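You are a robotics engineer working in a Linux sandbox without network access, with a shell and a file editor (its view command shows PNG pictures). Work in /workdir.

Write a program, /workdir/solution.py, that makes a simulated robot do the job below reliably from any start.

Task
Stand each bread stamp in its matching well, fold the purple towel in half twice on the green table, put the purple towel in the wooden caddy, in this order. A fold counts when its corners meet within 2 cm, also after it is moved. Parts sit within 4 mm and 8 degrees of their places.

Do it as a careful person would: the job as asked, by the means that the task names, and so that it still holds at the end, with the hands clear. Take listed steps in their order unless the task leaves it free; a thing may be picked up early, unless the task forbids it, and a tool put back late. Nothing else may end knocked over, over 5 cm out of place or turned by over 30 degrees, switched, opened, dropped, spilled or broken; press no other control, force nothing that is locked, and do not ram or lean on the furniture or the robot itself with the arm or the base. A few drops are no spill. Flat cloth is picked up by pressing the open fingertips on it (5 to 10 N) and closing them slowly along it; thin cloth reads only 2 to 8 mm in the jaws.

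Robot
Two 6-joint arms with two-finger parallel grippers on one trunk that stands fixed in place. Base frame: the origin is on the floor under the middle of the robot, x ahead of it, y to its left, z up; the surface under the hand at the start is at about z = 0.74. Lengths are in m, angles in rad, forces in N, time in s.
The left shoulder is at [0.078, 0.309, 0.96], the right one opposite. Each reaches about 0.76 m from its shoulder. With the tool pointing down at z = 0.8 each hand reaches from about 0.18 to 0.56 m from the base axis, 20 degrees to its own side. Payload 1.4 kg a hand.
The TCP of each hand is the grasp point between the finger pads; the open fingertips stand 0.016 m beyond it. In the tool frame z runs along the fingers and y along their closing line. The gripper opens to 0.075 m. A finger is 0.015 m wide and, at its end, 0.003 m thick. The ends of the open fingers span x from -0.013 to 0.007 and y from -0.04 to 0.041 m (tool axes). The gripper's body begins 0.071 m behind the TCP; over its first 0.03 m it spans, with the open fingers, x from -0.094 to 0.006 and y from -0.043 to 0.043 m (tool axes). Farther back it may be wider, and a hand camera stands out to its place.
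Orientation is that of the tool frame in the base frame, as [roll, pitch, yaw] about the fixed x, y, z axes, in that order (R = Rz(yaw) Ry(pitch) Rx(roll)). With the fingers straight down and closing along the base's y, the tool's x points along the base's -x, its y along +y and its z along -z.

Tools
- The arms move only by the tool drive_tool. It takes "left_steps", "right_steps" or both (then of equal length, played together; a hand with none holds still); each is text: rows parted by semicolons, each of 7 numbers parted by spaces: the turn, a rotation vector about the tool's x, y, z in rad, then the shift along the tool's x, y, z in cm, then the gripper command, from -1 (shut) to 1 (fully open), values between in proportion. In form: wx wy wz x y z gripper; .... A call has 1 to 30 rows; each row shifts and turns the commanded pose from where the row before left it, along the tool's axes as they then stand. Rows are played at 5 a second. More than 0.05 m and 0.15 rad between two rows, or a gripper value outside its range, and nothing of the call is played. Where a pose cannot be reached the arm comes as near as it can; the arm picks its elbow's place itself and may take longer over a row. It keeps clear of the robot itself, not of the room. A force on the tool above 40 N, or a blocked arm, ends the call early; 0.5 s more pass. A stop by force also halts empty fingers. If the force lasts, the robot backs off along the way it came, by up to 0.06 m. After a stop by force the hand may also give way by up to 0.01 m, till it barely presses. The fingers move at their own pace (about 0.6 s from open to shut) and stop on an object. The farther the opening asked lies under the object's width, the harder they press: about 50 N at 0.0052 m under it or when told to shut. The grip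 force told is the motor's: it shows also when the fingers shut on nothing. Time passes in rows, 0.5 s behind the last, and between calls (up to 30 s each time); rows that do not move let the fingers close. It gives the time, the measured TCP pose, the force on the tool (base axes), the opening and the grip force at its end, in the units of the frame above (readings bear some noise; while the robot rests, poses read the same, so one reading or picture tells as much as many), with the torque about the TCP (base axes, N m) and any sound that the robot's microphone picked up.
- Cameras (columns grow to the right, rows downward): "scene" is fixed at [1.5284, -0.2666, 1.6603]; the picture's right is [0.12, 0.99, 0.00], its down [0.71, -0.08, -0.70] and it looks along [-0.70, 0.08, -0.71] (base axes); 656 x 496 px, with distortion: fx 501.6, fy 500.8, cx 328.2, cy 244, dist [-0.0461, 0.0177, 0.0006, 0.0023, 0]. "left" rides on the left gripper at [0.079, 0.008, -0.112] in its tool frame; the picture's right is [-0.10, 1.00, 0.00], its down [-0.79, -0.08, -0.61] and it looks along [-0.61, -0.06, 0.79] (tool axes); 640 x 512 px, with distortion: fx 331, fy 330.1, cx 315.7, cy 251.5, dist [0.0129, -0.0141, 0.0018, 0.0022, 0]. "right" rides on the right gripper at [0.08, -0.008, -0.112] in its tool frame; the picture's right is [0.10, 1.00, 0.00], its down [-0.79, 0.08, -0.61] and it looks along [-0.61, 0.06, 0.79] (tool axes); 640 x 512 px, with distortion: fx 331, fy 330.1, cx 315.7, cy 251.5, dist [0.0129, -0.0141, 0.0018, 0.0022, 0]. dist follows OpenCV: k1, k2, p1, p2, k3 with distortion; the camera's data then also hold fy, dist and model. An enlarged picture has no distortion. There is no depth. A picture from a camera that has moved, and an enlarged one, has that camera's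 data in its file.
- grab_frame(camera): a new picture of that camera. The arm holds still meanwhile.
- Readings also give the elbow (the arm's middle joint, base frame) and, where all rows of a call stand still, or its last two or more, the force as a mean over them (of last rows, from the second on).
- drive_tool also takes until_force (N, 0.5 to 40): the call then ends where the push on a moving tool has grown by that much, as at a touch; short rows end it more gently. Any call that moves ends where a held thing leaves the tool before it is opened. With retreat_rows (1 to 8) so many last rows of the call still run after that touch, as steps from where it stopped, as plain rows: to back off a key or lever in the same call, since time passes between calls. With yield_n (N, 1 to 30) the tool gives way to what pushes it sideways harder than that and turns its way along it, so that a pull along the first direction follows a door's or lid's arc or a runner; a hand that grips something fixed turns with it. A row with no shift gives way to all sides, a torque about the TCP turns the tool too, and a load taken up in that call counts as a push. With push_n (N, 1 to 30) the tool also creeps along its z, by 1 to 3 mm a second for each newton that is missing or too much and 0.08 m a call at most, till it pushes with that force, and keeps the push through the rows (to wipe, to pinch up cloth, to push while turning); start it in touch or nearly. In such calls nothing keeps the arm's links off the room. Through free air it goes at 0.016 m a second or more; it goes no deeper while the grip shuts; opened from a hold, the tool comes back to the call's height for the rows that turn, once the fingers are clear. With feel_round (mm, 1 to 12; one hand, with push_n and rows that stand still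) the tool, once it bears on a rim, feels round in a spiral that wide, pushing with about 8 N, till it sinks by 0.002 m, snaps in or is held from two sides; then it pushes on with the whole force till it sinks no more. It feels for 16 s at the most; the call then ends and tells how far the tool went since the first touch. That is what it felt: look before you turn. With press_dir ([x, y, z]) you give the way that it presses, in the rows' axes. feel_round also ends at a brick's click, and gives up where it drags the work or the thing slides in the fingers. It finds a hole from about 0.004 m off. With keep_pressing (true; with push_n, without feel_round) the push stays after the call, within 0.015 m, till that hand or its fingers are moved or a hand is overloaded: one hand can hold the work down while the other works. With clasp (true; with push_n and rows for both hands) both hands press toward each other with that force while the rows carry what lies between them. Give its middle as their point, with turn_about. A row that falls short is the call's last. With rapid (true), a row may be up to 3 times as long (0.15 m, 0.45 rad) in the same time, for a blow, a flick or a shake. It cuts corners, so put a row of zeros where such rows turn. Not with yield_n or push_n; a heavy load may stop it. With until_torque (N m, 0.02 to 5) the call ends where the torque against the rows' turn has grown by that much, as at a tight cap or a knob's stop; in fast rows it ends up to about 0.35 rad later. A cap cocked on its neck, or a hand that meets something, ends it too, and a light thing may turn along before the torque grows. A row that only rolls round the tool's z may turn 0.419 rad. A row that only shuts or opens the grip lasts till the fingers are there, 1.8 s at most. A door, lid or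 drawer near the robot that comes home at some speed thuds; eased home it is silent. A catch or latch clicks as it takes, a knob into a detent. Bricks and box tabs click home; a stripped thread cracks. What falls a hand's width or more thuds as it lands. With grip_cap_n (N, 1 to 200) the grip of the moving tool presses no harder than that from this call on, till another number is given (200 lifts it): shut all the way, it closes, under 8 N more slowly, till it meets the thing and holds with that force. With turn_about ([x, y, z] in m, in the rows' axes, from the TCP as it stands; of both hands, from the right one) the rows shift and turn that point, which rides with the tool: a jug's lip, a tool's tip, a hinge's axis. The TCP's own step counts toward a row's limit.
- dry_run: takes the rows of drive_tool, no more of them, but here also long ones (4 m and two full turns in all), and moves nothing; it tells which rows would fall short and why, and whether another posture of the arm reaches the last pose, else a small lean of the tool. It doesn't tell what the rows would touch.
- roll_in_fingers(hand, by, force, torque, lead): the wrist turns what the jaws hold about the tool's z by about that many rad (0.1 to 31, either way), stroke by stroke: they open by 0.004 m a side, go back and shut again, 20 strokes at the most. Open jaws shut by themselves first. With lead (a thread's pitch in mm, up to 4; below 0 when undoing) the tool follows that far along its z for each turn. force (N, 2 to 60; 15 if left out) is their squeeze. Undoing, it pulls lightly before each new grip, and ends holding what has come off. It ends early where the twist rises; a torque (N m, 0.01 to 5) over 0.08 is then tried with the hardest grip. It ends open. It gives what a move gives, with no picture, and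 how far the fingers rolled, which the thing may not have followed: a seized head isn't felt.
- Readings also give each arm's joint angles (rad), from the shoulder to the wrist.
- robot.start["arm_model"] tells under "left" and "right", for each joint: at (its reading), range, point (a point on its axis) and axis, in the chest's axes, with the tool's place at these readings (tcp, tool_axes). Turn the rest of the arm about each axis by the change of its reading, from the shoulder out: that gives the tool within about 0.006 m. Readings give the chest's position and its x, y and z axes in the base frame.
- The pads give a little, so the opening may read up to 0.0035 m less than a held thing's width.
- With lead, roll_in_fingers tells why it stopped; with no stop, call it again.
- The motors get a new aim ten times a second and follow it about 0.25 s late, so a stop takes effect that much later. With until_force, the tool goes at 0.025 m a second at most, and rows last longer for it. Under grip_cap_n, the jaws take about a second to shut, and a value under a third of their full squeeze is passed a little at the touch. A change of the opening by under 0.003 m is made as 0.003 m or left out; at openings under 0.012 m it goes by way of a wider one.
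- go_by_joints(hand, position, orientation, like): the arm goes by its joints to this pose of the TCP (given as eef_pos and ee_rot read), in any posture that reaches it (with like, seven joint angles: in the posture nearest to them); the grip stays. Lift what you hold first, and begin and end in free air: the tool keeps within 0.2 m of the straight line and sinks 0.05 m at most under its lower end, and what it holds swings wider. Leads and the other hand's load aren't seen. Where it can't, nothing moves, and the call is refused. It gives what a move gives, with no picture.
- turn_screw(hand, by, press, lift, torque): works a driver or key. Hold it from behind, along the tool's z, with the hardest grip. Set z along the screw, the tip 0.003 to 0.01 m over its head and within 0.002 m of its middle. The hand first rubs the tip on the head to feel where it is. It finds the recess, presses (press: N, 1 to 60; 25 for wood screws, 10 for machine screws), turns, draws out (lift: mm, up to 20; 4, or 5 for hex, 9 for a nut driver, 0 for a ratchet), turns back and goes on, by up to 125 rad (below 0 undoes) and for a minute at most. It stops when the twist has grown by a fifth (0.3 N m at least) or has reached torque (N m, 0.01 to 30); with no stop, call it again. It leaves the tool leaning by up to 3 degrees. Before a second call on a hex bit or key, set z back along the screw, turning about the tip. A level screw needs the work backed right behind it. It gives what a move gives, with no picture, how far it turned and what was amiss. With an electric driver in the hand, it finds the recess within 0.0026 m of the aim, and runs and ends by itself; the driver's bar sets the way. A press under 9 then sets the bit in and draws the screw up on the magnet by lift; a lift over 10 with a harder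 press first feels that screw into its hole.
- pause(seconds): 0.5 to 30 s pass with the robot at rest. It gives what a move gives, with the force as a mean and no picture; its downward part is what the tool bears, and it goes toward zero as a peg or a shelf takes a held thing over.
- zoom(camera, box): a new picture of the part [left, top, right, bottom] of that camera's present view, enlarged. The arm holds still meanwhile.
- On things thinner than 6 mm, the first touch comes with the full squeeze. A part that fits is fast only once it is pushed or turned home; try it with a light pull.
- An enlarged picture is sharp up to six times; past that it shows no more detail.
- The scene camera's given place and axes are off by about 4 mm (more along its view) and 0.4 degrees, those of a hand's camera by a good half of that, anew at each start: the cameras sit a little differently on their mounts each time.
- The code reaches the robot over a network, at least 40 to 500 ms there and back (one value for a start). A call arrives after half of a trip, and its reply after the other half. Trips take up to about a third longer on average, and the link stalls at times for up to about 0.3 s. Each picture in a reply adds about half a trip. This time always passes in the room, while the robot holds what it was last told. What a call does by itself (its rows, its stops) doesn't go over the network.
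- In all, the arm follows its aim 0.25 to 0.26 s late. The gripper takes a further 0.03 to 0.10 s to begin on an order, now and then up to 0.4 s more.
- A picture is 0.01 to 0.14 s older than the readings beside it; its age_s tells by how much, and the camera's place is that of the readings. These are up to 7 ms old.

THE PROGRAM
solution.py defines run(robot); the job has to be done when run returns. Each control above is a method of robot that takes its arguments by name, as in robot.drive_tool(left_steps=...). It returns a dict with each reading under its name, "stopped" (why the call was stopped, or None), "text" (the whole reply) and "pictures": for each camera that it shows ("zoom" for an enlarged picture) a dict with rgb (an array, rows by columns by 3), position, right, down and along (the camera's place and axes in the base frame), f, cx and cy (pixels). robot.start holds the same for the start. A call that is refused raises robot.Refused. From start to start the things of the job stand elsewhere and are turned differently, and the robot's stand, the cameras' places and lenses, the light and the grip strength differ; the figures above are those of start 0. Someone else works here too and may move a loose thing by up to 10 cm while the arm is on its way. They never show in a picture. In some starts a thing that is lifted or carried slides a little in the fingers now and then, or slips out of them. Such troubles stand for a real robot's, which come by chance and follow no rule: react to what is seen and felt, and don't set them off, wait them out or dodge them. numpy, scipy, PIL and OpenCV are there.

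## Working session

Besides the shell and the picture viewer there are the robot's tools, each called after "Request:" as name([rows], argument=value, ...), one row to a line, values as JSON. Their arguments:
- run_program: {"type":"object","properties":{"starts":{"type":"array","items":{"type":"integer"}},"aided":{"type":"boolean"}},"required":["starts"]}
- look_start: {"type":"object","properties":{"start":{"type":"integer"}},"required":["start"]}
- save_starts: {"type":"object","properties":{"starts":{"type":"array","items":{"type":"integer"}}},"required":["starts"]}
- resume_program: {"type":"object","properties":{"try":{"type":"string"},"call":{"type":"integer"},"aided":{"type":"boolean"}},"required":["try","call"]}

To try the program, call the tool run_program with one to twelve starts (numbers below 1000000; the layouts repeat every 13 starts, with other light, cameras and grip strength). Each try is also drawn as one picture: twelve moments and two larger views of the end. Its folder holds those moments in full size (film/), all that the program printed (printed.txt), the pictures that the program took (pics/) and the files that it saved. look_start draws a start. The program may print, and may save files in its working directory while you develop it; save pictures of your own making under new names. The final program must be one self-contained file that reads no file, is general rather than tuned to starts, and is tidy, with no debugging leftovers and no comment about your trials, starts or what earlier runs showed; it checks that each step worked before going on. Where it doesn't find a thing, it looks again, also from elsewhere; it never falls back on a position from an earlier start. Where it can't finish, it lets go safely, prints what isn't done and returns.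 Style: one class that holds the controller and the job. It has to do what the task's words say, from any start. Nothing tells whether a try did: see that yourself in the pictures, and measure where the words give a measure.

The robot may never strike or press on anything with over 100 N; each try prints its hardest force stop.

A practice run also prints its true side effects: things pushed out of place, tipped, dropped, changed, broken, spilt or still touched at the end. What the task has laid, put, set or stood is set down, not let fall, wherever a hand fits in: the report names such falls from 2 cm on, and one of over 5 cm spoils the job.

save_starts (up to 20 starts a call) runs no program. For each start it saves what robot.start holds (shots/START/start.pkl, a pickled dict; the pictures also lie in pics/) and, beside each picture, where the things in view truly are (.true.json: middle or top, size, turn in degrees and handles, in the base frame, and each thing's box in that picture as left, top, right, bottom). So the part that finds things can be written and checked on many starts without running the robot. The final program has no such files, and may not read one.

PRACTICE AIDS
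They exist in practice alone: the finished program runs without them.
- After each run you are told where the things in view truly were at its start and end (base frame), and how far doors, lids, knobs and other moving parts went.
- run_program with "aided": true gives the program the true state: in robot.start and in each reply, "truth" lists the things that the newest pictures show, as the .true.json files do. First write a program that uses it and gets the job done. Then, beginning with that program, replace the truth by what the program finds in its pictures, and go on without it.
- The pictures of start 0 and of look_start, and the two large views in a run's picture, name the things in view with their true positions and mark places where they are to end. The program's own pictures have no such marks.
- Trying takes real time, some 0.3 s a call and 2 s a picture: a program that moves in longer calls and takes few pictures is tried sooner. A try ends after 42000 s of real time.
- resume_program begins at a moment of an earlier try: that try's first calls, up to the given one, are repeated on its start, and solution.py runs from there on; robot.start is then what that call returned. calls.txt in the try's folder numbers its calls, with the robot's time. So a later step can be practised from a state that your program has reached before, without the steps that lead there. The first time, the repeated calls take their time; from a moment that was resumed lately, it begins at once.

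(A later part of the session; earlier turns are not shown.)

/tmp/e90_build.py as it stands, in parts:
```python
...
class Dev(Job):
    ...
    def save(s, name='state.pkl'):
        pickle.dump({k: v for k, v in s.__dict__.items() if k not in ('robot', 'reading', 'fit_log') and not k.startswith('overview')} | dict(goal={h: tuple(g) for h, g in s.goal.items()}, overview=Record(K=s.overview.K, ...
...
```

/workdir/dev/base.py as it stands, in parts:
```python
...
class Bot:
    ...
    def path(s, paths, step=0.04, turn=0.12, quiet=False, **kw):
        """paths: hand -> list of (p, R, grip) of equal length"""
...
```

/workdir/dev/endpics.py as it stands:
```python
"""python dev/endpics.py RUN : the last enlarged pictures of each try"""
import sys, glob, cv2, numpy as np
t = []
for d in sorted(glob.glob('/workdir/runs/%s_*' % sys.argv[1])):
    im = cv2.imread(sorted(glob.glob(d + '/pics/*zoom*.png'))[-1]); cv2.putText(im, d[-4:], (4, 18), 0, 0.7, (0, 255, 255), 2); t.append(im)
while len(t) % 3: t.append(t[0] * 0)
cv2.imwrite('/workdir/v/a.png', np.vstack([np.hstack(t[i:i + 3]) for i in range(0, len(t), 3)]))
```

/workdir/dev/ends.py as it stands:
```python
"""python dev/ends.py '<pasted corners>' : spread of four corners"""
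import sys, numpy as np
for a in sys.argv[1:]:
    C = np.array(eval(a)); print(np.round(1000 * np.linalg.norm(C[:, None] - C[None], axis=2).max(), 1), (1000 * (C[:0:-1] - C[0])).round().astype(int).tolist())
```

Request:
run_program(starts=[1084,1085,1086,1088,1089,1090])

```text
start 1084: the program ran to its end; ended at 528 s after 220 calls; force stops 0; side effects: none; picture: runs/214_start1084/film.png
truly, at the start (base frame, m): wooden caddy middle [0.52, 0.24, 0.755], turned 90.0 degrees; smallest bread stamp middle [0.541, 0.426, 0.796], turned -157.0 degrees; small bread stamp middle [0.774, 0.491, 0.755], turned -108.0 degrees; medium bread stamp middle [0.382, 0.438, 0.796], turned 47.0 degrees; large bread stamp middle [0.475, 0.438, 0.796], turned -77.0 degrees; largest bread stamp middle [0.6, 0.453, 0.796], turned 92.0 degrees; purple towel middle [0.512, -0.275, 0.74], its own corners [[0.678, -0.043, 0.741], [0.361, -0.037, 0.742], [0.351, -0.497, 0.734], [0.667, -0.501, 0.73]], 100% lying open; green table top [0.72, 0.12, 0.74], turned 90.0 degrees; wooden caddy top [0.52, 0.204, 0.748], turned 90.0 degrees; stamp board middle [0.536, 0.451, 0.745], turned 92.0 degrees
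truly, at the end (base frame, m): wooden caddy middle [0.52, 0.24, 0.755], turned 90.0 degrees; smallest bread stamp middle [0.636, 0.34, 0.794], turned 134.0 degrees; small bread stamp middle [0.59, 0.341, 0.794], turned -48.0 degrees; medium bread stamp middle [0.539, 0.341, 0.794], turned 47.0 degrees; large bread stamp middle [0.481, 0.342, 0.794], turned -119.0 degrees; largest bread stamp middle [0.417, 0.34, 0.794], turned 23.0 degrees; purple towel middle [0.518, 0.201, 0.752], its own corners [[0.412, 0.122, 0.749], [0.412, 0.115, 0.751], [0.413, 0.123, 0.752], [0.416, 0.119, 0.754]], 27% lying open; green table top [0.72, 0.12, 0.74], turned 90.0 degrees; wooden caddy top [0.52, 0.204, 0.748], turned 90.0 degrees; stamp board middle [0.536, 0.451, 0.745], turned 92.0 degrees
truly, parts that move: iron heat dial turns from 0 (shut) to 270 (open) degrees: 0 at the start, 0 to 0 on the way, 0 at the end; noodle machine crank turns from 0 (shut) to 360 (open) degrees: -0 at the start, -0 to -0 on the way, -0 at the end
Looking again: the small stamp did not stay as it was set.
Done.

start 1085: the program ran to its end; ended at 477 s after 240 calls; force stops 0; side effects: none; picture: runs/214_start1085/film.png
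truly, at the start (base frame, m): wooden caddy middle [0.47, 0.14, 0.755], turned 90.0 degrees; smallest bread stamp middle [0.487, 0.35, 0.796], turned 90.0 degrees; small bread stamp middle [0.73, 0.277, 0.756], turned -111.0 degrees; medium bread stamp middle [0.34, 0.487, 0.757], turned -13.0 degrees; large bread stamp middle [0.426, 0.35, 0.796], turned 90.0 degrees; largest bread stamp middle [0.586, 0.412, 0.791], turned -72.0 degrees; purple towel middle [0.465, -0.375, 0.74], its own corners [[0.679, -0.186, 0.741], [0.371, -0.11, 0.742], [0.259, -0.558, 0.741], [0.566, -0.596, 0.693]], 100% lying open; green table top [0.67, 0.02, 0.74], turned 90.0 degrees; wooden caddy top [0.47, 0.104, 0.748], turned 90.0 degrees; stamp board middle [0.49, 0.35, 0.745], turned 90.0 degrees
truly, at the end (base frame, m): wooden caddy middle [0.47, 0.14, 0.755], turned 90.0 degrees; smallest bread stamp middle [0.586, 0.242, 0.794], turned 71.0 degrees; small bread stamp middle [0.54, 0.241, 0.794], turned 106.0 degrees; medium bread stamp middle [0.489, 0.24, 0.794], turned -113.0 degrees; large bread stamp middle [0.431, 0.24, 0.794], turned 62.0 degrees; largest bread stamp middle [0.366, 0.24, 0.794], turned -73.0 degrees; purple towel middle [0.462, 0.109, 0.752], its own corners [[0.365, 0.025, 0.749], [0.365, 0.019, 0.751], [0.358, 0.028, 0.752], [0.361, 0.024, 0.754]], 26% lying open; green table top [0.67, 0.02, 0.74], turned 90.0 degrees; wooden caddy top [0.47, 0.104, 0.748], turned 90.0 degrees; stamp board middle [0.49, 0.35, 0.745], turned 90.0 degrees
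truly, parts that move: noodle machine crank turns from 0 (shut) to 360 (open) degrees: -0 at the start, -0 to -0 on the way, -0 at the end
Looking again: the fingers missed the large stamp.
Flattening the towel: it did not rise in one even ridge.
Done.

start 1086: the program ran to its end; ended at 508 s after 250 calls; force stops 0; side effects: none; picture: runs/214_start1086/film.png
truly, at the start (base frame, m): wooden caddy middle [0.471, 0.199, 0.755], turned 89.0 degrees; smallest bread stamp middle [0.487, 0.4, 0.796], turned 90.0 degrees; small bread stamp middle [0.663, 0.519, 0.755], turned -4.0 degrees; medium bread stamp middle [0.356, 0.4, 0.796], turned 90.0 degrees; large bread stamp middle [0.426, 0.4, 0.796], turned 90.0 degrees; largest bread stamp middle [0.554, 0.4, 0.796], turned 90.0 degrees; purple towel middle [0.444, -0.341, 0.739], its own corners [[0.546, -0.075, 0.741], [0.242, -0.151, 0.726], [0.344, -0.547, 0.679], [0.651, -0.525, 0.741]], 98% lying open; green table top [0.67, 0.07, 0.74], turned 90.0 degrees; wooden caddy top [0.47, 0.163, 0.748], turned 89.0 degrees; stamp board middle [0.49, 0.4, 0.745], turned 90.0 degrees
truly, at the end (base frame, m): wooden caddy middle [0.471, 0.199, 0.755], turned 89.0 degrees; smallest bread stamp middle [0.589, 0.299, 0.794], turned 100.0 degrees; small bread stamp middle [0.542, 0.299, 0.794], turned -103.0 degrees; medium bread stamp middle [0.49, 0.3, 0.794], turned 71.0 degrees; large bread stamp middle [0.433, 0.301, 0.794], turned 62.0 degrees; largest bread stamp middle [0.369, 0.301, 0.794], turned 30.0 degrees; purple towel middle [0.47, 0.165, 0.752], its own corners [[0.37, 0.088, 0.749], [0.368, 0.079, 0.751], [0.359, 0.089, 0.751], [0.362, 0.086, 0.754]], 27% lying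 open; green table top [0.67, 0.07, 0.74], turned 90.0 degrees; wooden caddy top [0.47, 0.163, 0.748], turned 89.0 degrees; stamp board middle [0.49, 0.4, 0.745], turned 90.0 degrees
truly, parts that move: iron heat dial turns from 0 (shut) to 270 (open) degrees: 0 at the start, 0 to 0 on the way, 0 at the end; noodle machine crank turns from 0 (shut) to 360 (open) degrees: -0 at the start, -0 to -0 on the way, -0 at the end
Looking again: the small stamp did not stay as it was set.
Flattening the towel: it did not rise in one even ridge.
Done.

start 1088: the program ran to its end; ended at 440 s after 218 calls; force stops 0; side effects: none; picture: runs/214_start1088/film.png
truly, at the start (base frame, m): wooden caddy middle [0.52, 0.19, 0.755], turned 90.0 degrees; smallest bread stamp middle [0.471, 0.505, 0.754], turned -179.0 degrees; small bread stamp middle [0.665, 0.386, 0.796], turned -93.0 degrees; medium bread stamp middle [0.406, 0.4, 0.796], turned 90.0 degrees; large bread stamp middle [0.482, 0.37, 0.796], turned 176.0 degrees; largest bread stamp middle [0.574, 0.397, 0.796], turned -87.0 degrees; purple towel middle [0.511, -0.349, 0.738], its own corners [[0.709, -0.145, 0.741], [0.396, -0.094, 0.742], [0.321, -0.546, 0.73], [0.633, -0.539, 0.675]], 96% lying open; green table top [0.72, 0.07, 0.74], turned 90.0 degrees; wooden caddy top [0.52, 0.154, 0.748], turned 90.0 degrees; stamp board middle [0.54, 0.4, 0.745], turned 90.0 degrees
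truly, at the end (base frame, m): wooden caddy middle [0.52, 0.19, 0.755], turned 90.0 degrees; smallest bread stamp middle [0.636, 0.291, 0.794], turned 29.0 degrees; small bread stamp middle [0.591, 0.291, 0.794], turned -103.0 degrees; medium bread stamp middle [0.539, 0.291, 0.794], turned 60.0 degrees; large bread stamp middle [0.481, 0.291, 0.794], turned 156.0 degrees; largest bread stamp middle [0.417, 0.29, 0.794], turned -147.0 degrees; purple towel middle [0.516, 0.149, 0.752], its own corners [[0.413, 0.073, 0.749], [0.412, 0.068, 0.751], [0.406, 0.071, 0.751], [0.409, 0.066, 0.755]], 27% lying open; green table top [0.72, 0.07, 0.74], turned 90.0 degrees; wooden caddy top [0.52, 0.154, 0.748], turned 90.0 degrees; stamp board middle [0.54, 0.4, 0.745], turned 90.0 degrees
truly, parts that move: noodle machine crank turns from 0 (shut) to 360 (open) degrees: -0 at the start, -0 to -0 on the way, -0 at the end
Done.

start 1089: the program ran to its end; ended at 436 s after 218 calls; force stops 0; side effects: none; picture: runs/214_start1089/film.png
truly, at the start (base frame, m): wooden caddy middle [0.52, 0.19, 0.755], turned 90.0 degrees; smallest bread stamp middle [0.747, 0.448, 0.754], turned -86.0 degrees; small bread stamp middle [0.683, 0.369, 0.796], turned -169.0 degrees; medium bread stamp middle [0.367, 0.536, 0.757], turned -117.0 degrees; large bread stamp middle [0.476, 0.4, 0.796], turned 90.0 degrees; largest bread stamp middle [0.589, 0.459, 0.792], turned 58.0 degrees; purple towel middle [0.504, -0.321, 0.74], its own corners [[0.63, -0.064, 0.741], [0.316, -0.112, 0.742], [0.384, -0.554, 0.713], [0.697, -0.521, 0.741]], 100% lying open; green table top [0.72, 0.07, 0.74], turned 90.0 degrees; wooden caddy top [0.52, 0.154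, 0.748], turned 90.0 degrees; stamp board middle [0.54, 0.4, 0.745], turned 90.0 degrees
truly, at the end (base frame, m): wooden caddy middle [0.52, 0.19, 0.755], turned 90.0 degrees; smallest bread stamp middle [0.635, 0.291, 0.794], turned -101.0 degrees; small bread stamp middle [0.59, 0.291, 0.794], turned 151.0 degrees; medium bread stamp middle [0.539, 0.292, 0.794], turned 76.0 degrees; large bread stamp middle [0.481, 0.292, 0.794], turned 70.0 degrees; largest bread stamp middle [0.417, 0.291, 0.794], turned 70.0 degrees; purple towel middle [0.519, 0.152, 0.752], its own corners [[0.416, 0.07, 0.749], [0.414, 0.066, 0.751], [0.414, 0.073, 0.752], [0.418, 0.068, 0.755]], 26% lying open; green table top [0.72, 0.07, 0.74], turned 90.0 degrees; wooden caddy top [0.52, 0.154, 0.748], turned 90.0 degrees; stamp board middle [0.538, 0.399, 0.745], turned 90.0 degrees
truly, parts that move: noodle machine crank turns from 0 (shut) to 360 (open) degrees: -0 at the start, -0 to -0 on the way, -0 at the end
Done.

start 1090: the program ran to its end; ended at 445 s after 234 calls; force stops 0; side effects: none; picture: runs/214_start1090/film.png
truly, at the start (base frame, m): wooden caddy middle [0.52, 0.19, 0.755], turned 90.0 degrees; smallest bread stamp middle [0.531, 0.396, 0.796], turned 90.0 degrees; small bread stamp middle [0.66, 0.511, 0.756], turned -175.0 degrees; medium bread stamp middle [0.385, 0.414, 0.796], turned -115.0 degrees; large bread stamp middle [0.47, 0.396, 0.796], turned 90.0 degrees; largest bread stamp middle [0.593, 0.375, 0.796], turned -87.0 degrees; purple towel middle [0.48, -0.318, 0.74], its own corners [[0.659, -0.096, 0.741], [0.343, -0.072, 0.742], [0.307, -0.532, 0.741], [0.622, -0.553, 0.73]], 100% lying open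; green table top [0.72, 0.07, 0.74], turned 90.0 degrees; wooden caddy top [0.52, 0.154, 0.748], turned 90.0 degrees; stamp board middle [0.534, 0.396, 0.745], turned 90.0 degrees
truly, at the end (base frame, m): wooden caddy middle [0.52, 0.19, 0.755], turned 90.0 degrees; smallest bread stamp middle [0.635, 0.292, 0.794], turned 120.0 degrees; small bread stamp middle [0.59, 0.292, 0.794], turned 164.0 degrees; medium bread stamp middle [0.539, 0.291, 0.794], turned -164.0 degrees; large bread stamp middle [0.481, 0.29, 0.794], turned 71.0 degrees; largest bread stamp middle [0.416, 0.29, 0.794], turned -47.0 degrees; purple towel middle [0.523, 0.15, 0.752], its own corners [[0.415, 0.078, 0.749], [0.414, 0.072, 0.751], [0.41, 0.081, 0.751], [0.413, 0.075, 0.754]], 26% lying open; green table top [0.72, 0.07, 0.74], turned 90.0 degrees; wooden caddy top [0.52, 0.154, 0.748], turned 90.0 degrees; stamp board middle [0.534, 0.396, 0.745], turned 90.0 degrees
truly, parts that move: iron heat dial turns from 0 (shut) to 270 (open) degrees: 0 at the start, 0 to 0 on the way, 0 at the end; noodle machine crank turns from 0 (shut) to 360 (open) degrees: -0 at the start, -0 to -0 on the way, -0 at the end
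Looking again: the small stamp did not stay as it was set.
Done.
```

```bash
cd /workdir; cmp solution.py old/release_0210.py && echo same
python dev/ends.py '[[0.412, 0.122, 0.749], [0.412, 0.115, 0.751], [0.413, 0.123, 0.752], [0.416, 0.119, 0.754]]' '[[0.365, 0.025, 0.749], [0.365, 0.019, 0.751], [0.358, 0.028, 0.752], [0.361, 0.024, 0.754]]' '[[0.37, 0.088, 0.749], [0.368, 0.079, 0.751], [0.359, 0.089, 0.751], [0.362, 0.086, 0.754]]' '[[0.413, 0.073, 0.749], [0.412, 0.068, 0.751], [0.406, 0.071, 0.751], [0.409, 0.066, 0.755]]' '[[0.416, 0.07, 0.749], [0.414, 0.066, 0.751], [0.414, 0.073, 0.752], [0.418, 0.068, 0.755]]' '[[0.415, 0.078, 0.749], [0.414, 0.072, 0.751], [0.41, 0.081, 0.751], [0.413, 0.075, 0.754]]'
python dev/endpics.py 214; for d in runs/214_*; do echo $d; cat $d/printed.txt; done
```

```text
same
8.1 [[4, -3, 5], [1, 1, 3], [0, -7, 2]]
11.4 [[-4, -1, 5], [-7, 3, 3], [0, -6, 2]]
13.5 [[-8, -2, 5], [-11, 1, 2], [-2, -9, 2]]
10.0 [[-4, -7, 6], [-7, -2, 2], [-1, -5, 2]]
7.1 [[2, -2, 6], [-2, 3, 3], [-2, -4, 2]]
9.8 [[-2, -3, 5], [-5, 3, 2], [-1, -6, 2]]
runs/214_start1084
Looking again: the small stamp did not stay as it was set.
Done.
runs/214_start1085
Looking again: the fingers missed the large stamp.
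Flattening the towel: it did not rise in one even ridge.
Done.
runs/214_start1086
Looking again: the small stamp did not stay as it was set.
Flattening the towel: it did not rise in one even ridge.
Done.
runs/214_start1088
Done.
runs/214_start1089
Done.
runs/214_start1090
Looking again: the small stamp did not stay as it was set.
Done.
```

View /workdir/v/a.png

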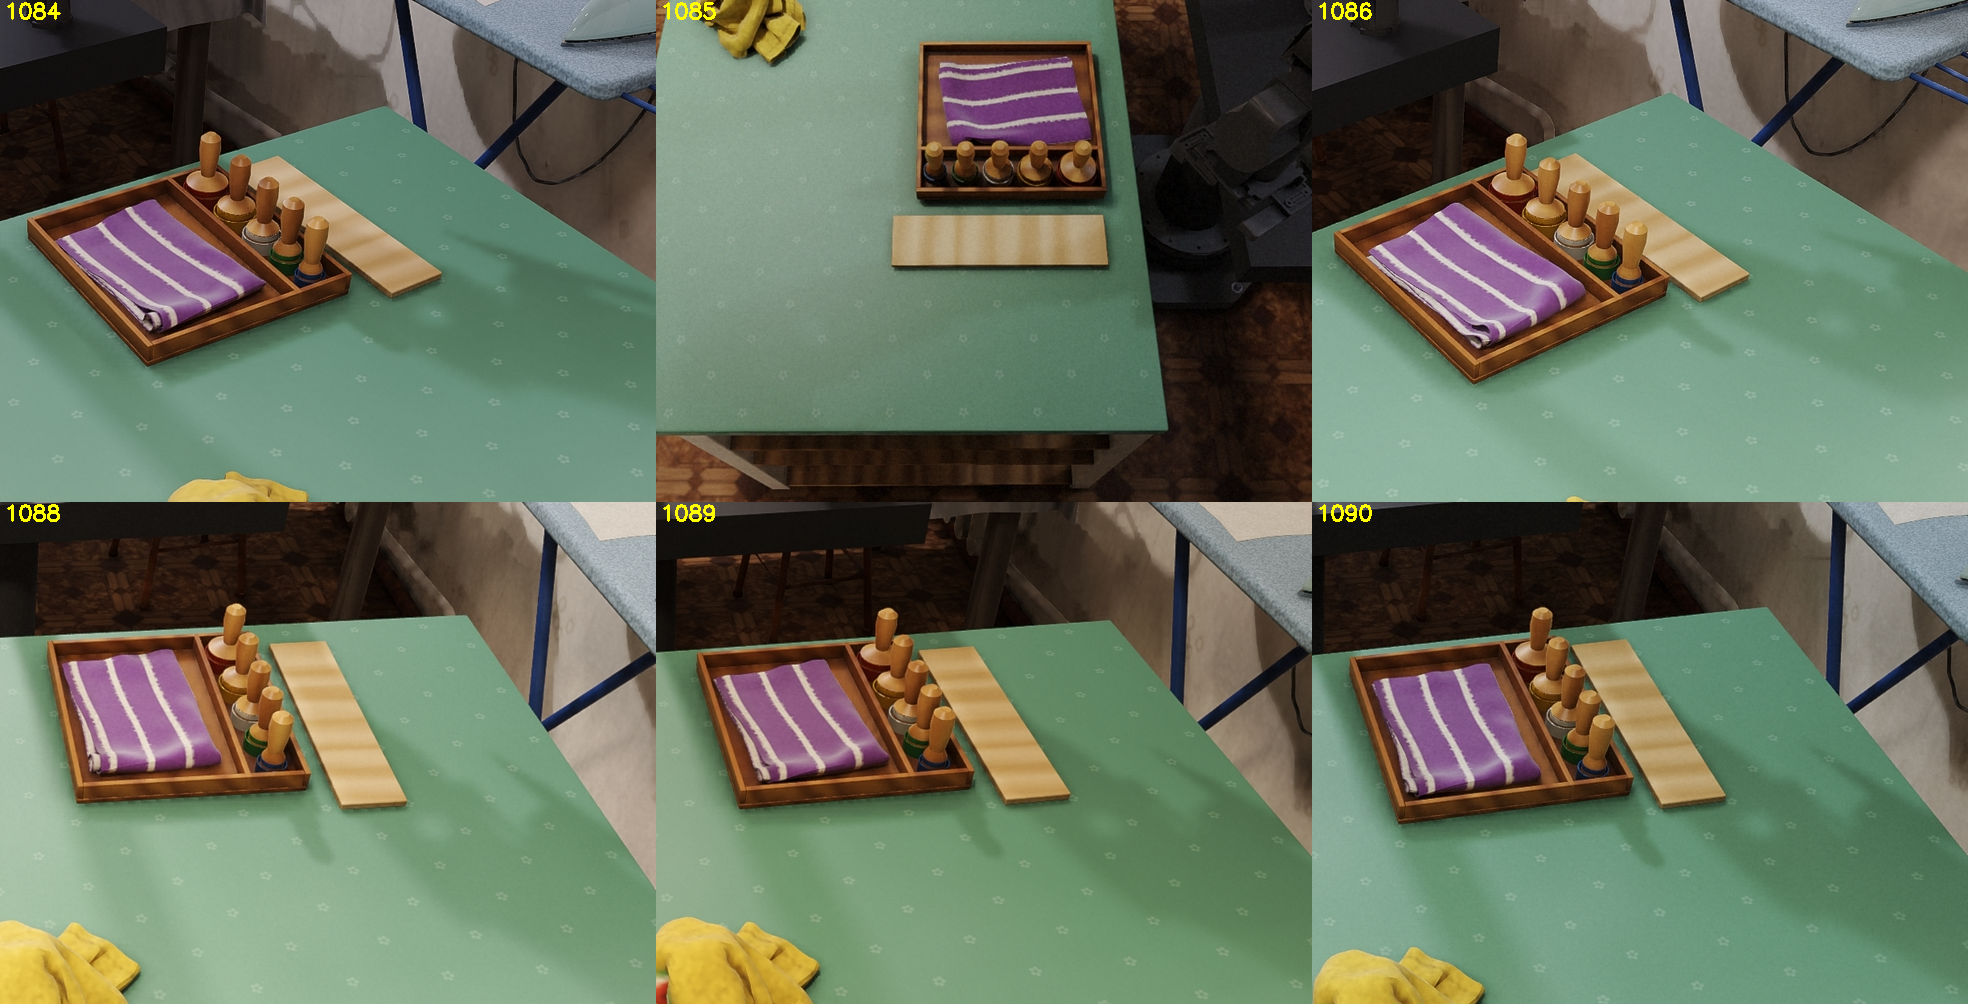

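```bash
cd /workdir; grep -n "did not stay as it was set\|fingers missed\|one even ridge" solution.py; n=$(grep -n "did not stay as it was set" solution.py | head -1 | cut -d: -f1); sed -n "$((n-70)),$((n+45))p" solution.py
```

```text
48:PINCHED_STRIPES = np.array([-0.084, -0.035, 0.025, 0.072])  # where the others run, from fingers that have lifted one even ridge
1242:            raise Trouble(f"the fingers missed the {STAMP_NAMES[stamp.kind]} stamp")
1293:            raise Trouble(f"the {STAMP_NAMES[kind]} stamp did not stay as it was set")
1556:            print("Flattening the towel: it did not rise in one even ridge.")
        """Looks at a stamp from close by, grips it where it is now and lifts it."""
        step, others, failed = grasp.step, self.bodies(stamp.kind), self.failed_grasps[stamp.kind]
        failed.append(step.axes)
        self.travel(LEFT, step._replace(position=step.position + HOVER * backing(step.axes)))
        view, seen = self.hand_view(LEFT), stamp_body(stamp.kind, stamp.R, stamp.t)
        seen.t = seen.t + view.R[:, :2] @ best_shift(view, seen, 20, others)[0] / view.K[0, 0] * np.linalg.norm(seen.t - view.t)
        fit = align_stamp([view], seen, others, (6, 4, 2), 0.002, [0.01, 0.01, 0.05])
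        if fit.share < 0.35 / len(failed) or seen.R[:, 2] @ stamp.R[:, 2] < 0.97 or novelty([view], seen, others) < 0.1:
            raise Trouble(f"the {STAMP_NAMES[stamp.kind]} stamp is not where it was")
        self.stamps[stamp.kind] = seen
        spin = turn(np.cross(stamp.R[:, 2], seen.R[:, 2]))
        position, axes = seen.t + spin @ (step.position - stamp.t), spin @ step.axes
        self.settle(Step(position + 0.012 * backing(axes), axes), 0.03 * backing(axes), 0.003)
        self.go(Step(position - 0.002 * Z))
        self.held = carried(seen, self.pose(LEFT), HAND)
        self.held.t[1] -= placed(self.held, grasp.along * Z)[1]
        self.go(Step(opening=0.0), Step(rows=1))
        if self.width(LEFT) < 0.012:
            self.held = None
            raise Trouble(f"the fingers missed the {STAMP_NAMES[stamp.kind]} stamp")
        self.trim[LEFT] = np.zeros(6)
        self.go(self.raised(self.goal[LEFT], 0.035), pace=0.018)
        failed.pop()

    def put(self, goals, upright, opening):
        """Carries the stamp over one of the goals, aims it there by the hand's picture and sets it down."""
        stamp = self.see_held(self.hand_view(LEFT)) if upright else carried(self.held, HAND, self.pose(LEFT))
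        placings = self.placings(stamp, Step(*self.pose(LEFT), opening), goals, upright)
        if not placings:
            raise Trouble(f"the {STAMP_NAMES[stamp.kind]} stamp sits badly in the hand")
        step, goal, into_well = placings[0].step, placings[0].goal, covers(self.caddy, placings[0].goal)
        rise = 0.023 if into_well else 0.008
        self.travel(LEFT, self.raised(step, rise + 0.012))
        for _ in range(4):
            position, axes = self.pose(LEFT)
            if upright:
                view, up = self.hand_view(LEFT), Z
                stamp = self.see_held(view)
                if into_well:
                    goal, up = self.see_well(view, stamp)
                spin = turn(np.cross(stamp.R[:, 2], up))
                step = Step(goal + spin @ (position - stamp.t), spin @ axes)
            self.settle(step._replace(position=step.position + rise * Z), 0.02 * Z, 0.0013 if into_well else 0.004)
            if np.linalg.norm(turn_between(axes, step.axes)) < 0.12:
                self.go(Step(step.position + 0.004 * Z), Step(step.position - 0.004 * Z), pace=0.008)
                if self.pose(LEFT)[0][2] < step.position[2] + 0.007:
                    return self.release(opening)
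                self.trim[LEFT] = np.zeros(6)
                self.go(self.raised(step, rise + 0.015))
        raise Trouble(f"the {STAMP_NAMES[stamp.kind]} stamp does not go down at its place")

    def see_well(self, view, stamp):
        """The bottom of a stamp's well and the way up from it, as seen from the hand that holds the stamp."""
        fixed = Record(**vars(view))
        if not self.fix_view(fixed, [stamp, *self.bodies(stamp.kind)[1:]]):
            raise Trouble("the caddy is not where it was")
        caddy = carried(self.caddy, (fixed.t, fixed.R), (view.t, view.R))
        return placed(caddy, WELLS[stamp.kind]), caddy.R[:, 2]

    def release(self, opening):
        """Lets go of the stamp, backs off and checks that it stays as it was set."""
        stamp, (position, axes) = carried(self.held, HAND, self.pose(LEFT)), self.goal[LEFT][:2]
        kind, into_well = stamp.kind, np.linalg.norm(stamp.t - self.well(stamp.kind)) < 0.015
        self.stamps[kind], self.held = self.in_its_well(kind) if into_well else stamp, None
        self.go(Step(opening=opening), Step(position + 0.03 * backing(axes)), Step(position + HOVER * backing(axes)), pace=0.018)
        view, stamp, others = self.hand_view(LEFT), Record(**vars(self.stamps[kind])), self.bodies(kind)
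        if into_well:
            self.fix_view(view, self.bodies()[1:])
        fit = align_stamp([view], stamp, others, (10, 5, 3, 2), 0.002, 0.05)
        if fit.share < 0.35 or into_well and not self.in_well(stamp):
            raise Trouble(f"the {STAMP_NAMES[kind]} stamp did not stay as it was set")
        if not into_well:
            let_rest([view], stamp, others)
            self.stamps[kind] = stamp

    def set_stamp_down(self):
        """Puts a stamp that the left hand may still hold on the table, if need be right where it is."""
        for upright in (True, False):
            if self.held and self.width(LEFT) > 0.012:
                with suppress(Trouble):
                    self.put(self.free_spots(self.held.kind), upright, 0.06)
        if self.held and self.width(LEFT) > 0.012:
            height = stamp_points(carried(self.held, HAND, self.pose(LEFT)))[:, 2].min() - TABLE_Z
            with suppress(Trouble):
                self.drive({LEFT: [Step(self.goal[LEFT].position - height * Z)]}, until_force=8)
        self.held = None

    def clear_hand(self, hand):
        """Opens a hand as far as it takes to let go, and lifts it clear."""
        self.trim[hand], step = np.zeros(6), self.goal[hand]
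        steps = [Step(opening=max(step.opening, min(FULL_OPENING, self.width(hand) + 0.018)))]
        if step.position[2] < TABLE_Z + 0.12:
            step = self.raised(step._replace(position=step.position - 0.025 * step.axes[:, 2], opening=None, push=0.0), 0.025, hand)
            steps += [step, self.raised(step, max(0, TABLE_Z + 0.19 - step.position[2]), hand)]
        with suppress(Trouble):
            self.drive({hand: steps}, 0.025)

    def stand_stamps(self):
        """Brings every stamp into its well, and looks at all of them again after a mishap and at the end."""
        for _ in range(4):
            try:
                self.survey()
                if len(self.seated()) == len(WELLS):
                    return self.park(LEFT)
                for _ in range(12):
                    waiting = [stamp for stamp in self.stamps.values() if not self.in_well(stamp)]
                    if waiting:
                        move = self.next_move(waiting)
                        self.take(move.stamp, move.grasp)
                        self.put(move.goals, move.upright, move.grasp.step.opening)
            except Trouble as trouble:
                print(f"Looking again: {trouble}.")
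            self.set_stamp_down()
            self.clear_hand(LEFT)
        raise Trouble("not every stamp stands in its well")
```

```bash
cd /workdir; ls runs/214_start1084; ls runs/214_start1084/pics | wc -l; cut -c1-150 runs/214_start1084/calls.txt | head -130
```

```text
calls.txt
film
film.png
pics
printed.txt
solution.py
144
1 3.3 s drive_tool
2 3.8 s grab_frame
3 4.9 s zoom
4 6.8 s grab_frame
5 12.3 s drive_tool
6 13.0 s grab_frame
7 16.5 s drive_tool
8 17.2 s grab_frame
9 22.4 s drive_tool
10 22.9 s grab_frame
11 29.0 s drive_tool
12 29.6 s grab_frame
13 32.8 s drive_tool
14 33.3 s grab_frame
15 38.0 s drive_tool
16 38.5 s grab_frame
17 43.9 s drive_tool
18 44.4 s grab_frame
19 49.9 s drive_tool
20 52.2 s zoom
21 53.4 s grab_frame
22 55.0 s drive_tool
23 55.6 s zoom
24 59.5 s drive_tool
25 60.0 s grab_frame
26 68.8 s drive_tool
27 69.4 s grab_frame
28 71.7 s drive_tool
29 73.6 s drive_tool
30 74.9 s drive_tool
31 76.7 s drive_tool
32 78.2 s drive_tool
33 78.7 s grab_frame
34 82.9 s drive_tool
35 83.4 s grab_frame
36 85.9 s drive_tool
37 87.8 s drive_tool
38 89.6 s drive_tool
39 91.5 s drive_tool
40 93.6 s drive_tool
41 96.0 s drive_tool
42 96.8 s grab_frame
43 101.4 s drive_tool
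44 101.9 s grab_frame
45 104.3 s drive_tool
46 105.6 s drive_tool
47 107.9 s drive_tool
48 109.3 s drive_tool
49 109.8 s grab_frame
50 115.8 s drive_tool
51 116.4 s grab_frame
52 119.0 s drive_tool
53 120.8 s drive_tool
54 122.8 s drive_tool
55 125.1 s drive_tool
56 125.6 s grab_frame
57 131.4 s drive_tool
58 131.9 s grab_frame
59 134.3 s drive_tool
60 136.1 s drive_tool
61 137.3 s drive_tool
62 138.9 s drive_tool
63 140.4 s drive_tool
64 140.9 s grab_frame
65 144.1 s drive_tool
66 144.6 s grab_frame
67 147.3 s drive_tool
68 149.2 s drive_tool
69 151.2 s drive_tool
70 154.0 s drive_tool
71 154.6 s grab_frame
72 159.4 s drive_tool
73 159.9 s grab_frame
74 162.3 s drive_tool
75 163.4 s drive_tool
76 165.1 s drive_tool
77 166.6 s drive_tool
78 167.3 s grab_frame
79 172.0 s drive_tool
80 172.5 s grab_frame
81 175.4 s drive_tool
82 177.4 s drive_tool
83 179.9 s drive_tool
84 180.3 s grab_frame
85 186.4 s drive_tool
86 187.0 s grab_frame
87 189.3 s drive_tool
88 190.5 s drive_tool
89 192.7 s drive_tool
90 194.1 s drive_tool
91 199.7 s drive_tool
92 201.7 s drive_tool
93 203.2 s drive_tool
94 206.0 s drive_tool
95 206.5 s grab_frame
96 209.3 s drive_tool
97 213.5 s drive_tool
98 214.1 s zoom
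99 218.4 s drive_tool
100 218.9 s grab_frame
101 234.3 s drive_tool
102 234.8 s grab_frame
103 237.3 s drive_tool
104 238.5 s drive_tool
105 240.1 s drive_tool
106 241.6 s drive_tool
107 242.1 s grab_frame
108 248.2 s drive_tool
109 248.8 s grab_frame
110 252.5 s drive_tool
111 254.2 s drive_tool
112 256.6 s drive_tool
113 257.2 s grab_frame
114 261.4 s drive_tool
115 261.9 s grab_frame
116 264.1 s drive_tool
117 265.4 s drive_tool
118 267.1 s drive_tool
119 268.6 s drive_tool
120 269.1 s grab_frame
121 273.5 s drive_tool
122 274.0 s grab_frame
123 276.7 s drive_tool
124 278.6 s drive_tool
125 280.6 s drive_tool
126 282.6 s drive_tool
127 284.6 s drive_tool
128 286.9 s drive_tool
129 287.5 s grab_frame
130 289.8 s drive_tool
```

```bash
cd /workdir; ls runs/214_start1084/pics | grep png | head -70 | tr '\n' ' '; echo; for s in 214_start1086 214_start1090 213_start1080 214_start1085; do echo $s; grep zoom runs/$s/calls.txt | tr '\n' ';'; echo; done; ls runs/214_start1086/pics | grep png | tr '\n' ' '
```

```text
000_left.png 000_right.png 000_scene.png 002_scene.png 003_zoom.png 004_right.png 007_right.png 009_right.png 012_right.png 015_left.png 017_left.png 020_left.png 023_left.png 026_zoom.png 027_scene.png 029_zoom.png 032_left.png 035_left.png 042_left.png 045_left.png 054_left.png 057_left.png 063_left.png 066_left.png 072_left.png 075_left.png 082_left.png 084_left.png 090_left.png 093_left.png 098_left.png 101_left.png 105_left.png 108_left.png 118_left.png 122_zoom.png 124_left.png 127_left.png 132_left.png 135_left.png 139_left.png 142_left.png 147_left.png 149_left.png 157_left.png 161_zoom.png 163_left.png 166_zoom.png 173_zoom.png 175_left.png 176_right.png 183_left.png 184_right.png 188_zoom.png 189_zoom.png 192_right.png 199_zoom.png 202_right.png 204_right.png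 206_right.png 214_right.png 218_zoom.png 219_zoom.png 226_zoom.png 227_zoom.png 229_left.png 238_zoom.png 240_left.png 241_zoom.png 254_zoom.png 
214_start1086
3 3.3 s zoom;20 41.2 s zoom;23 43.0 s zoom;97 170.6 s zoom;132 244.3 s zoom;136 258.2 s zoom;142 271.7 s zoom;174 351.1 s zoom;187 377.3 s zoom;188 377.6 s zoom;197 393.5 s zoom;214 424.8 s zoom;215 425.1 s zoom;221 441.4 s zoom;222 441.7 s zoom;231 461.0 s zoom;234 466.7 s zoom;245 495.5 s zoom;247 496.7 s zoom;
214_start1090
3 3.2 s zoom;20 41.1 s zoom;23 42.7 s zoom;93 154.1 s zoom;137 237.6 s zoom;141 252.4 s zoom;147 266.0 s zoom;160 291.6 s zoom;161 291.9 s zoom;170 307.8 s zoom;187 337.7 s zoom;188 338.0 s zoom;194 354.0 s zoom;195 354.4 s zoom;204 373.7 s zoom;215 394.1 s zoom;218 399.7 s zoom;229 429.6 s zoom;231 430.7 s zoom;
213_start1080
3 3.8 s zoom;20 43.6 s zoom;23 45.5 s zoom;99 174.9 s zoom;147 269.7 s zoom;151 284.7 s zoom;157 298.2 s zoom;170 324.1 s zoom;171 324.4 s zoom;179 339.6 s zoom;196 371.1 s zoom;197 371.4 s zoom;203 387.6 s zoom;204 388.0 s zoom;213 408.1 s zoom;224 432.1 s zoom;227 437.9 s zoom;238 467.0 s zoom;240 468.2 s zoom;
214_start1085
3 3.3 s zoom;20 37.5 s zoom;23 39.3 s zoom;49 85.4 s zoom;125 228.8 s zoom;129 242.7 s zoom;135 255.2 s zoom;157 304.3 s zoom;171 331.7 s zoom;172 332.0 s zoom;181 347.6 s zoom;198 378.5 s zoom;199 378.8 s zoom;205 394.4 s zoom;206 394.7 s zoom;215 415.6 s zoom;218 421.4 s zoom;229 451.1 s zoom;235 463.6 s zoom;237 464.7 s zoom;
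000_left.png 000_right.png 000_scene.png 002_scene.png 003_zoom.png 004_right.png 007_right.png 009_right.png 012_right.png 015_left.png 017_left.png 020_left.png 023_left.png 025_zoom.png 027_scene.png 029_zoom.png 032_left.png 035_left.png 041_left.png 043_left.png 051_left.png 053_left.png 059_left.png 062_left.png 069_left.png 072_left.png 077_left.png 080_left.png 087_left.png 089_left.png 095_left.png 098_left.png 102_left.png 105_left.png 115_left.png 119_zoom.png 121_left.png 124_left.png 127_left.png 132_left.png 135_left.png 139_left.png 142_left.png 148_left.png 150_left.png 156_left.png 159_zoom.png 162_left.png 164_zoom.png 171_zoom.png 174_left.png 175_right.png 181_left.png 208_zoom.png 210_left.png 211_right.png 216_left.png 217_right.png 222_zoom.png 223_zoom.png 225_right.png 233_zoom.png 235_right.png 237_right.png 239_right.png 247_right.png 251_zoom.png 252_zoom.png 259_zoom.png 260_zoom.png 262_left.png 269_zoom.png 272_left.png 273_zoom.png 285_zoom.png 287_zoom.png 289_left.png 
```

```bash
cd /workdir; cat > dev/mont2.py <<'E'
import sys, glob, os
from PIL import Image, ImageDraw
rows=[]
for run, call in [('214_start1084',98),('214_start1086',97),('214_start1090',93),('213_start1080',99)]:
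    calls=[l.split() for l in open(f'runs/{run}/calls.txt')]
    npics=sum(1 for c in calls if c[-1] in('zoom','grab_frame') and int(c[0])<=call)
    pics=[p for p in sorted(glob.glob(f'runs/{run}/pics/*.png')) if not os.path.basename(p).startswith('000')]
    k=npics-1
    rows.append((run,[pics[k-3],pics[k-2],pics[k-1],pics[k]]))
W,H=480,384
M=Image.new('RGB',(W*4,H*4))
for i,(run,ps) in enumerate(rows):
    for j,p in enumerate(ps):
        im=Image.open(p).convert('RGB').resize((W,H))
        ImageDraw.Draw(im).text((4,4),run+' '+os.path.basename(p),fill='yellow')
        M.paste(im,(j*W,i*H))
M.save('v/b.png')
E
python dev/mont2.py
```

```text
(no output)
```

View /workdir/v/b.png

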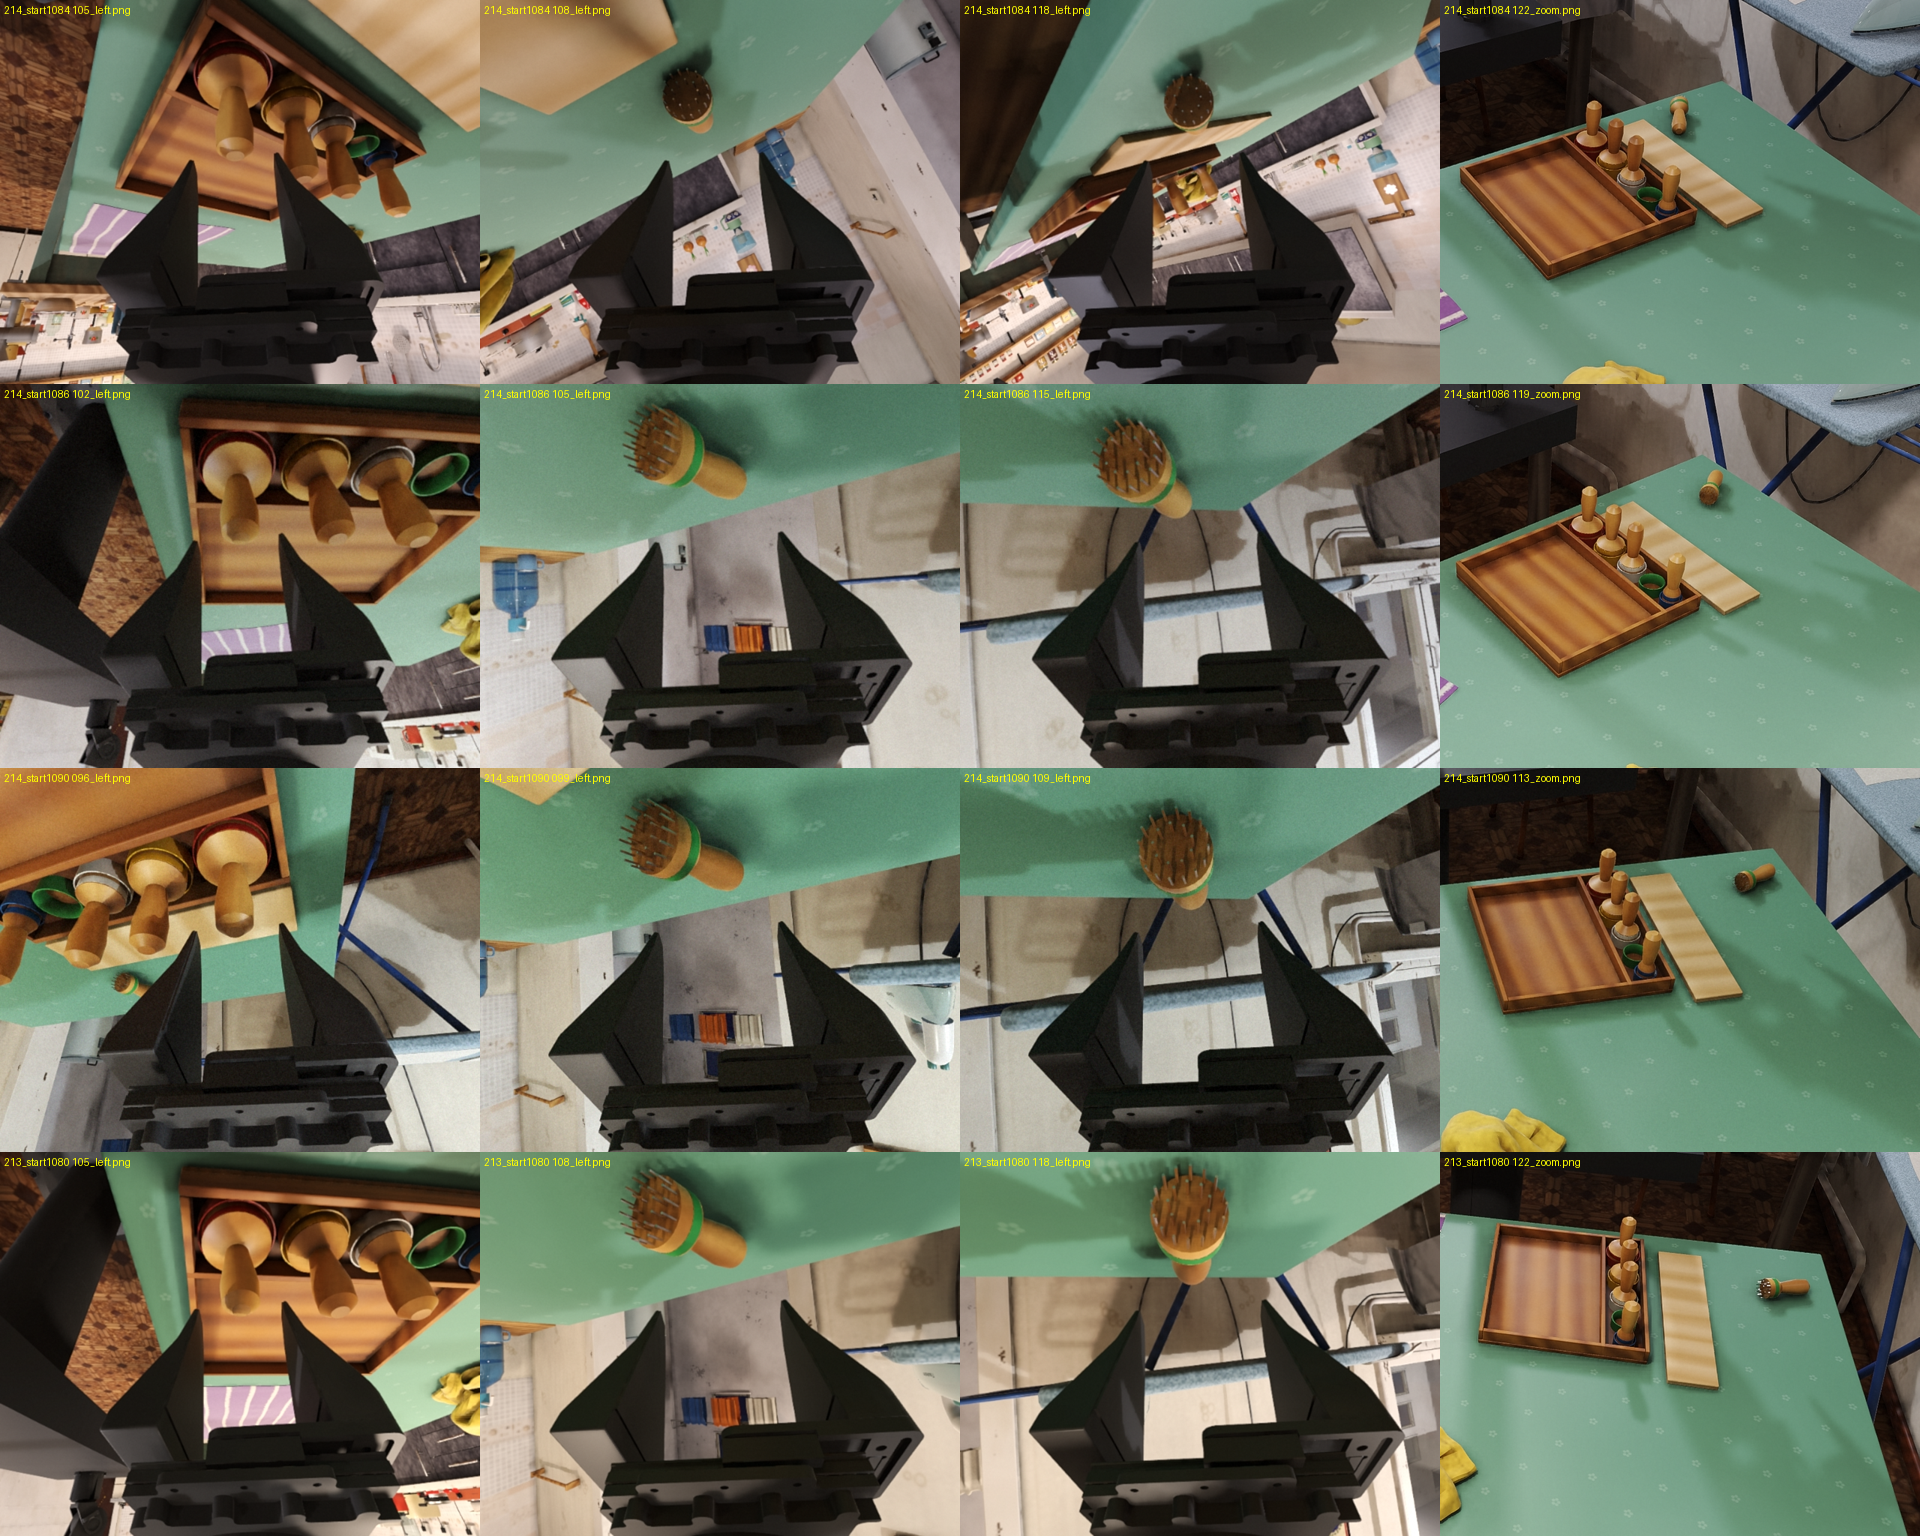

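```bash
cd /workdir; sed -i "s/\[('214_start1084',98).*\]:/[('214_start1085',49),('213_start1087',int(sys.argv[1]))]:/; s/(W\*4,H\*4)/(W*4,H*2)/" dev/mont2.py; grep zoom runs/213_start1087/calls.txt | head -6; cat runs/213_start1087/printed.txt; n=$(grep zoom runs/213_start1087/calls.txt | sed -n 4p | cut -d' ' -f1); python dev/mont2.py $n
```

```text
3 3.4 s zoom
20 40.9 s zoom
23 42.8 s zoom
53 93.1 s zoom
124 214.4 s zoom
128 228.7 s zoom
Looking again: a hand was stopped: stopped in row 1 (left hand): the held thing left the tool; the commanded pose is now the measured one.
Done.
```

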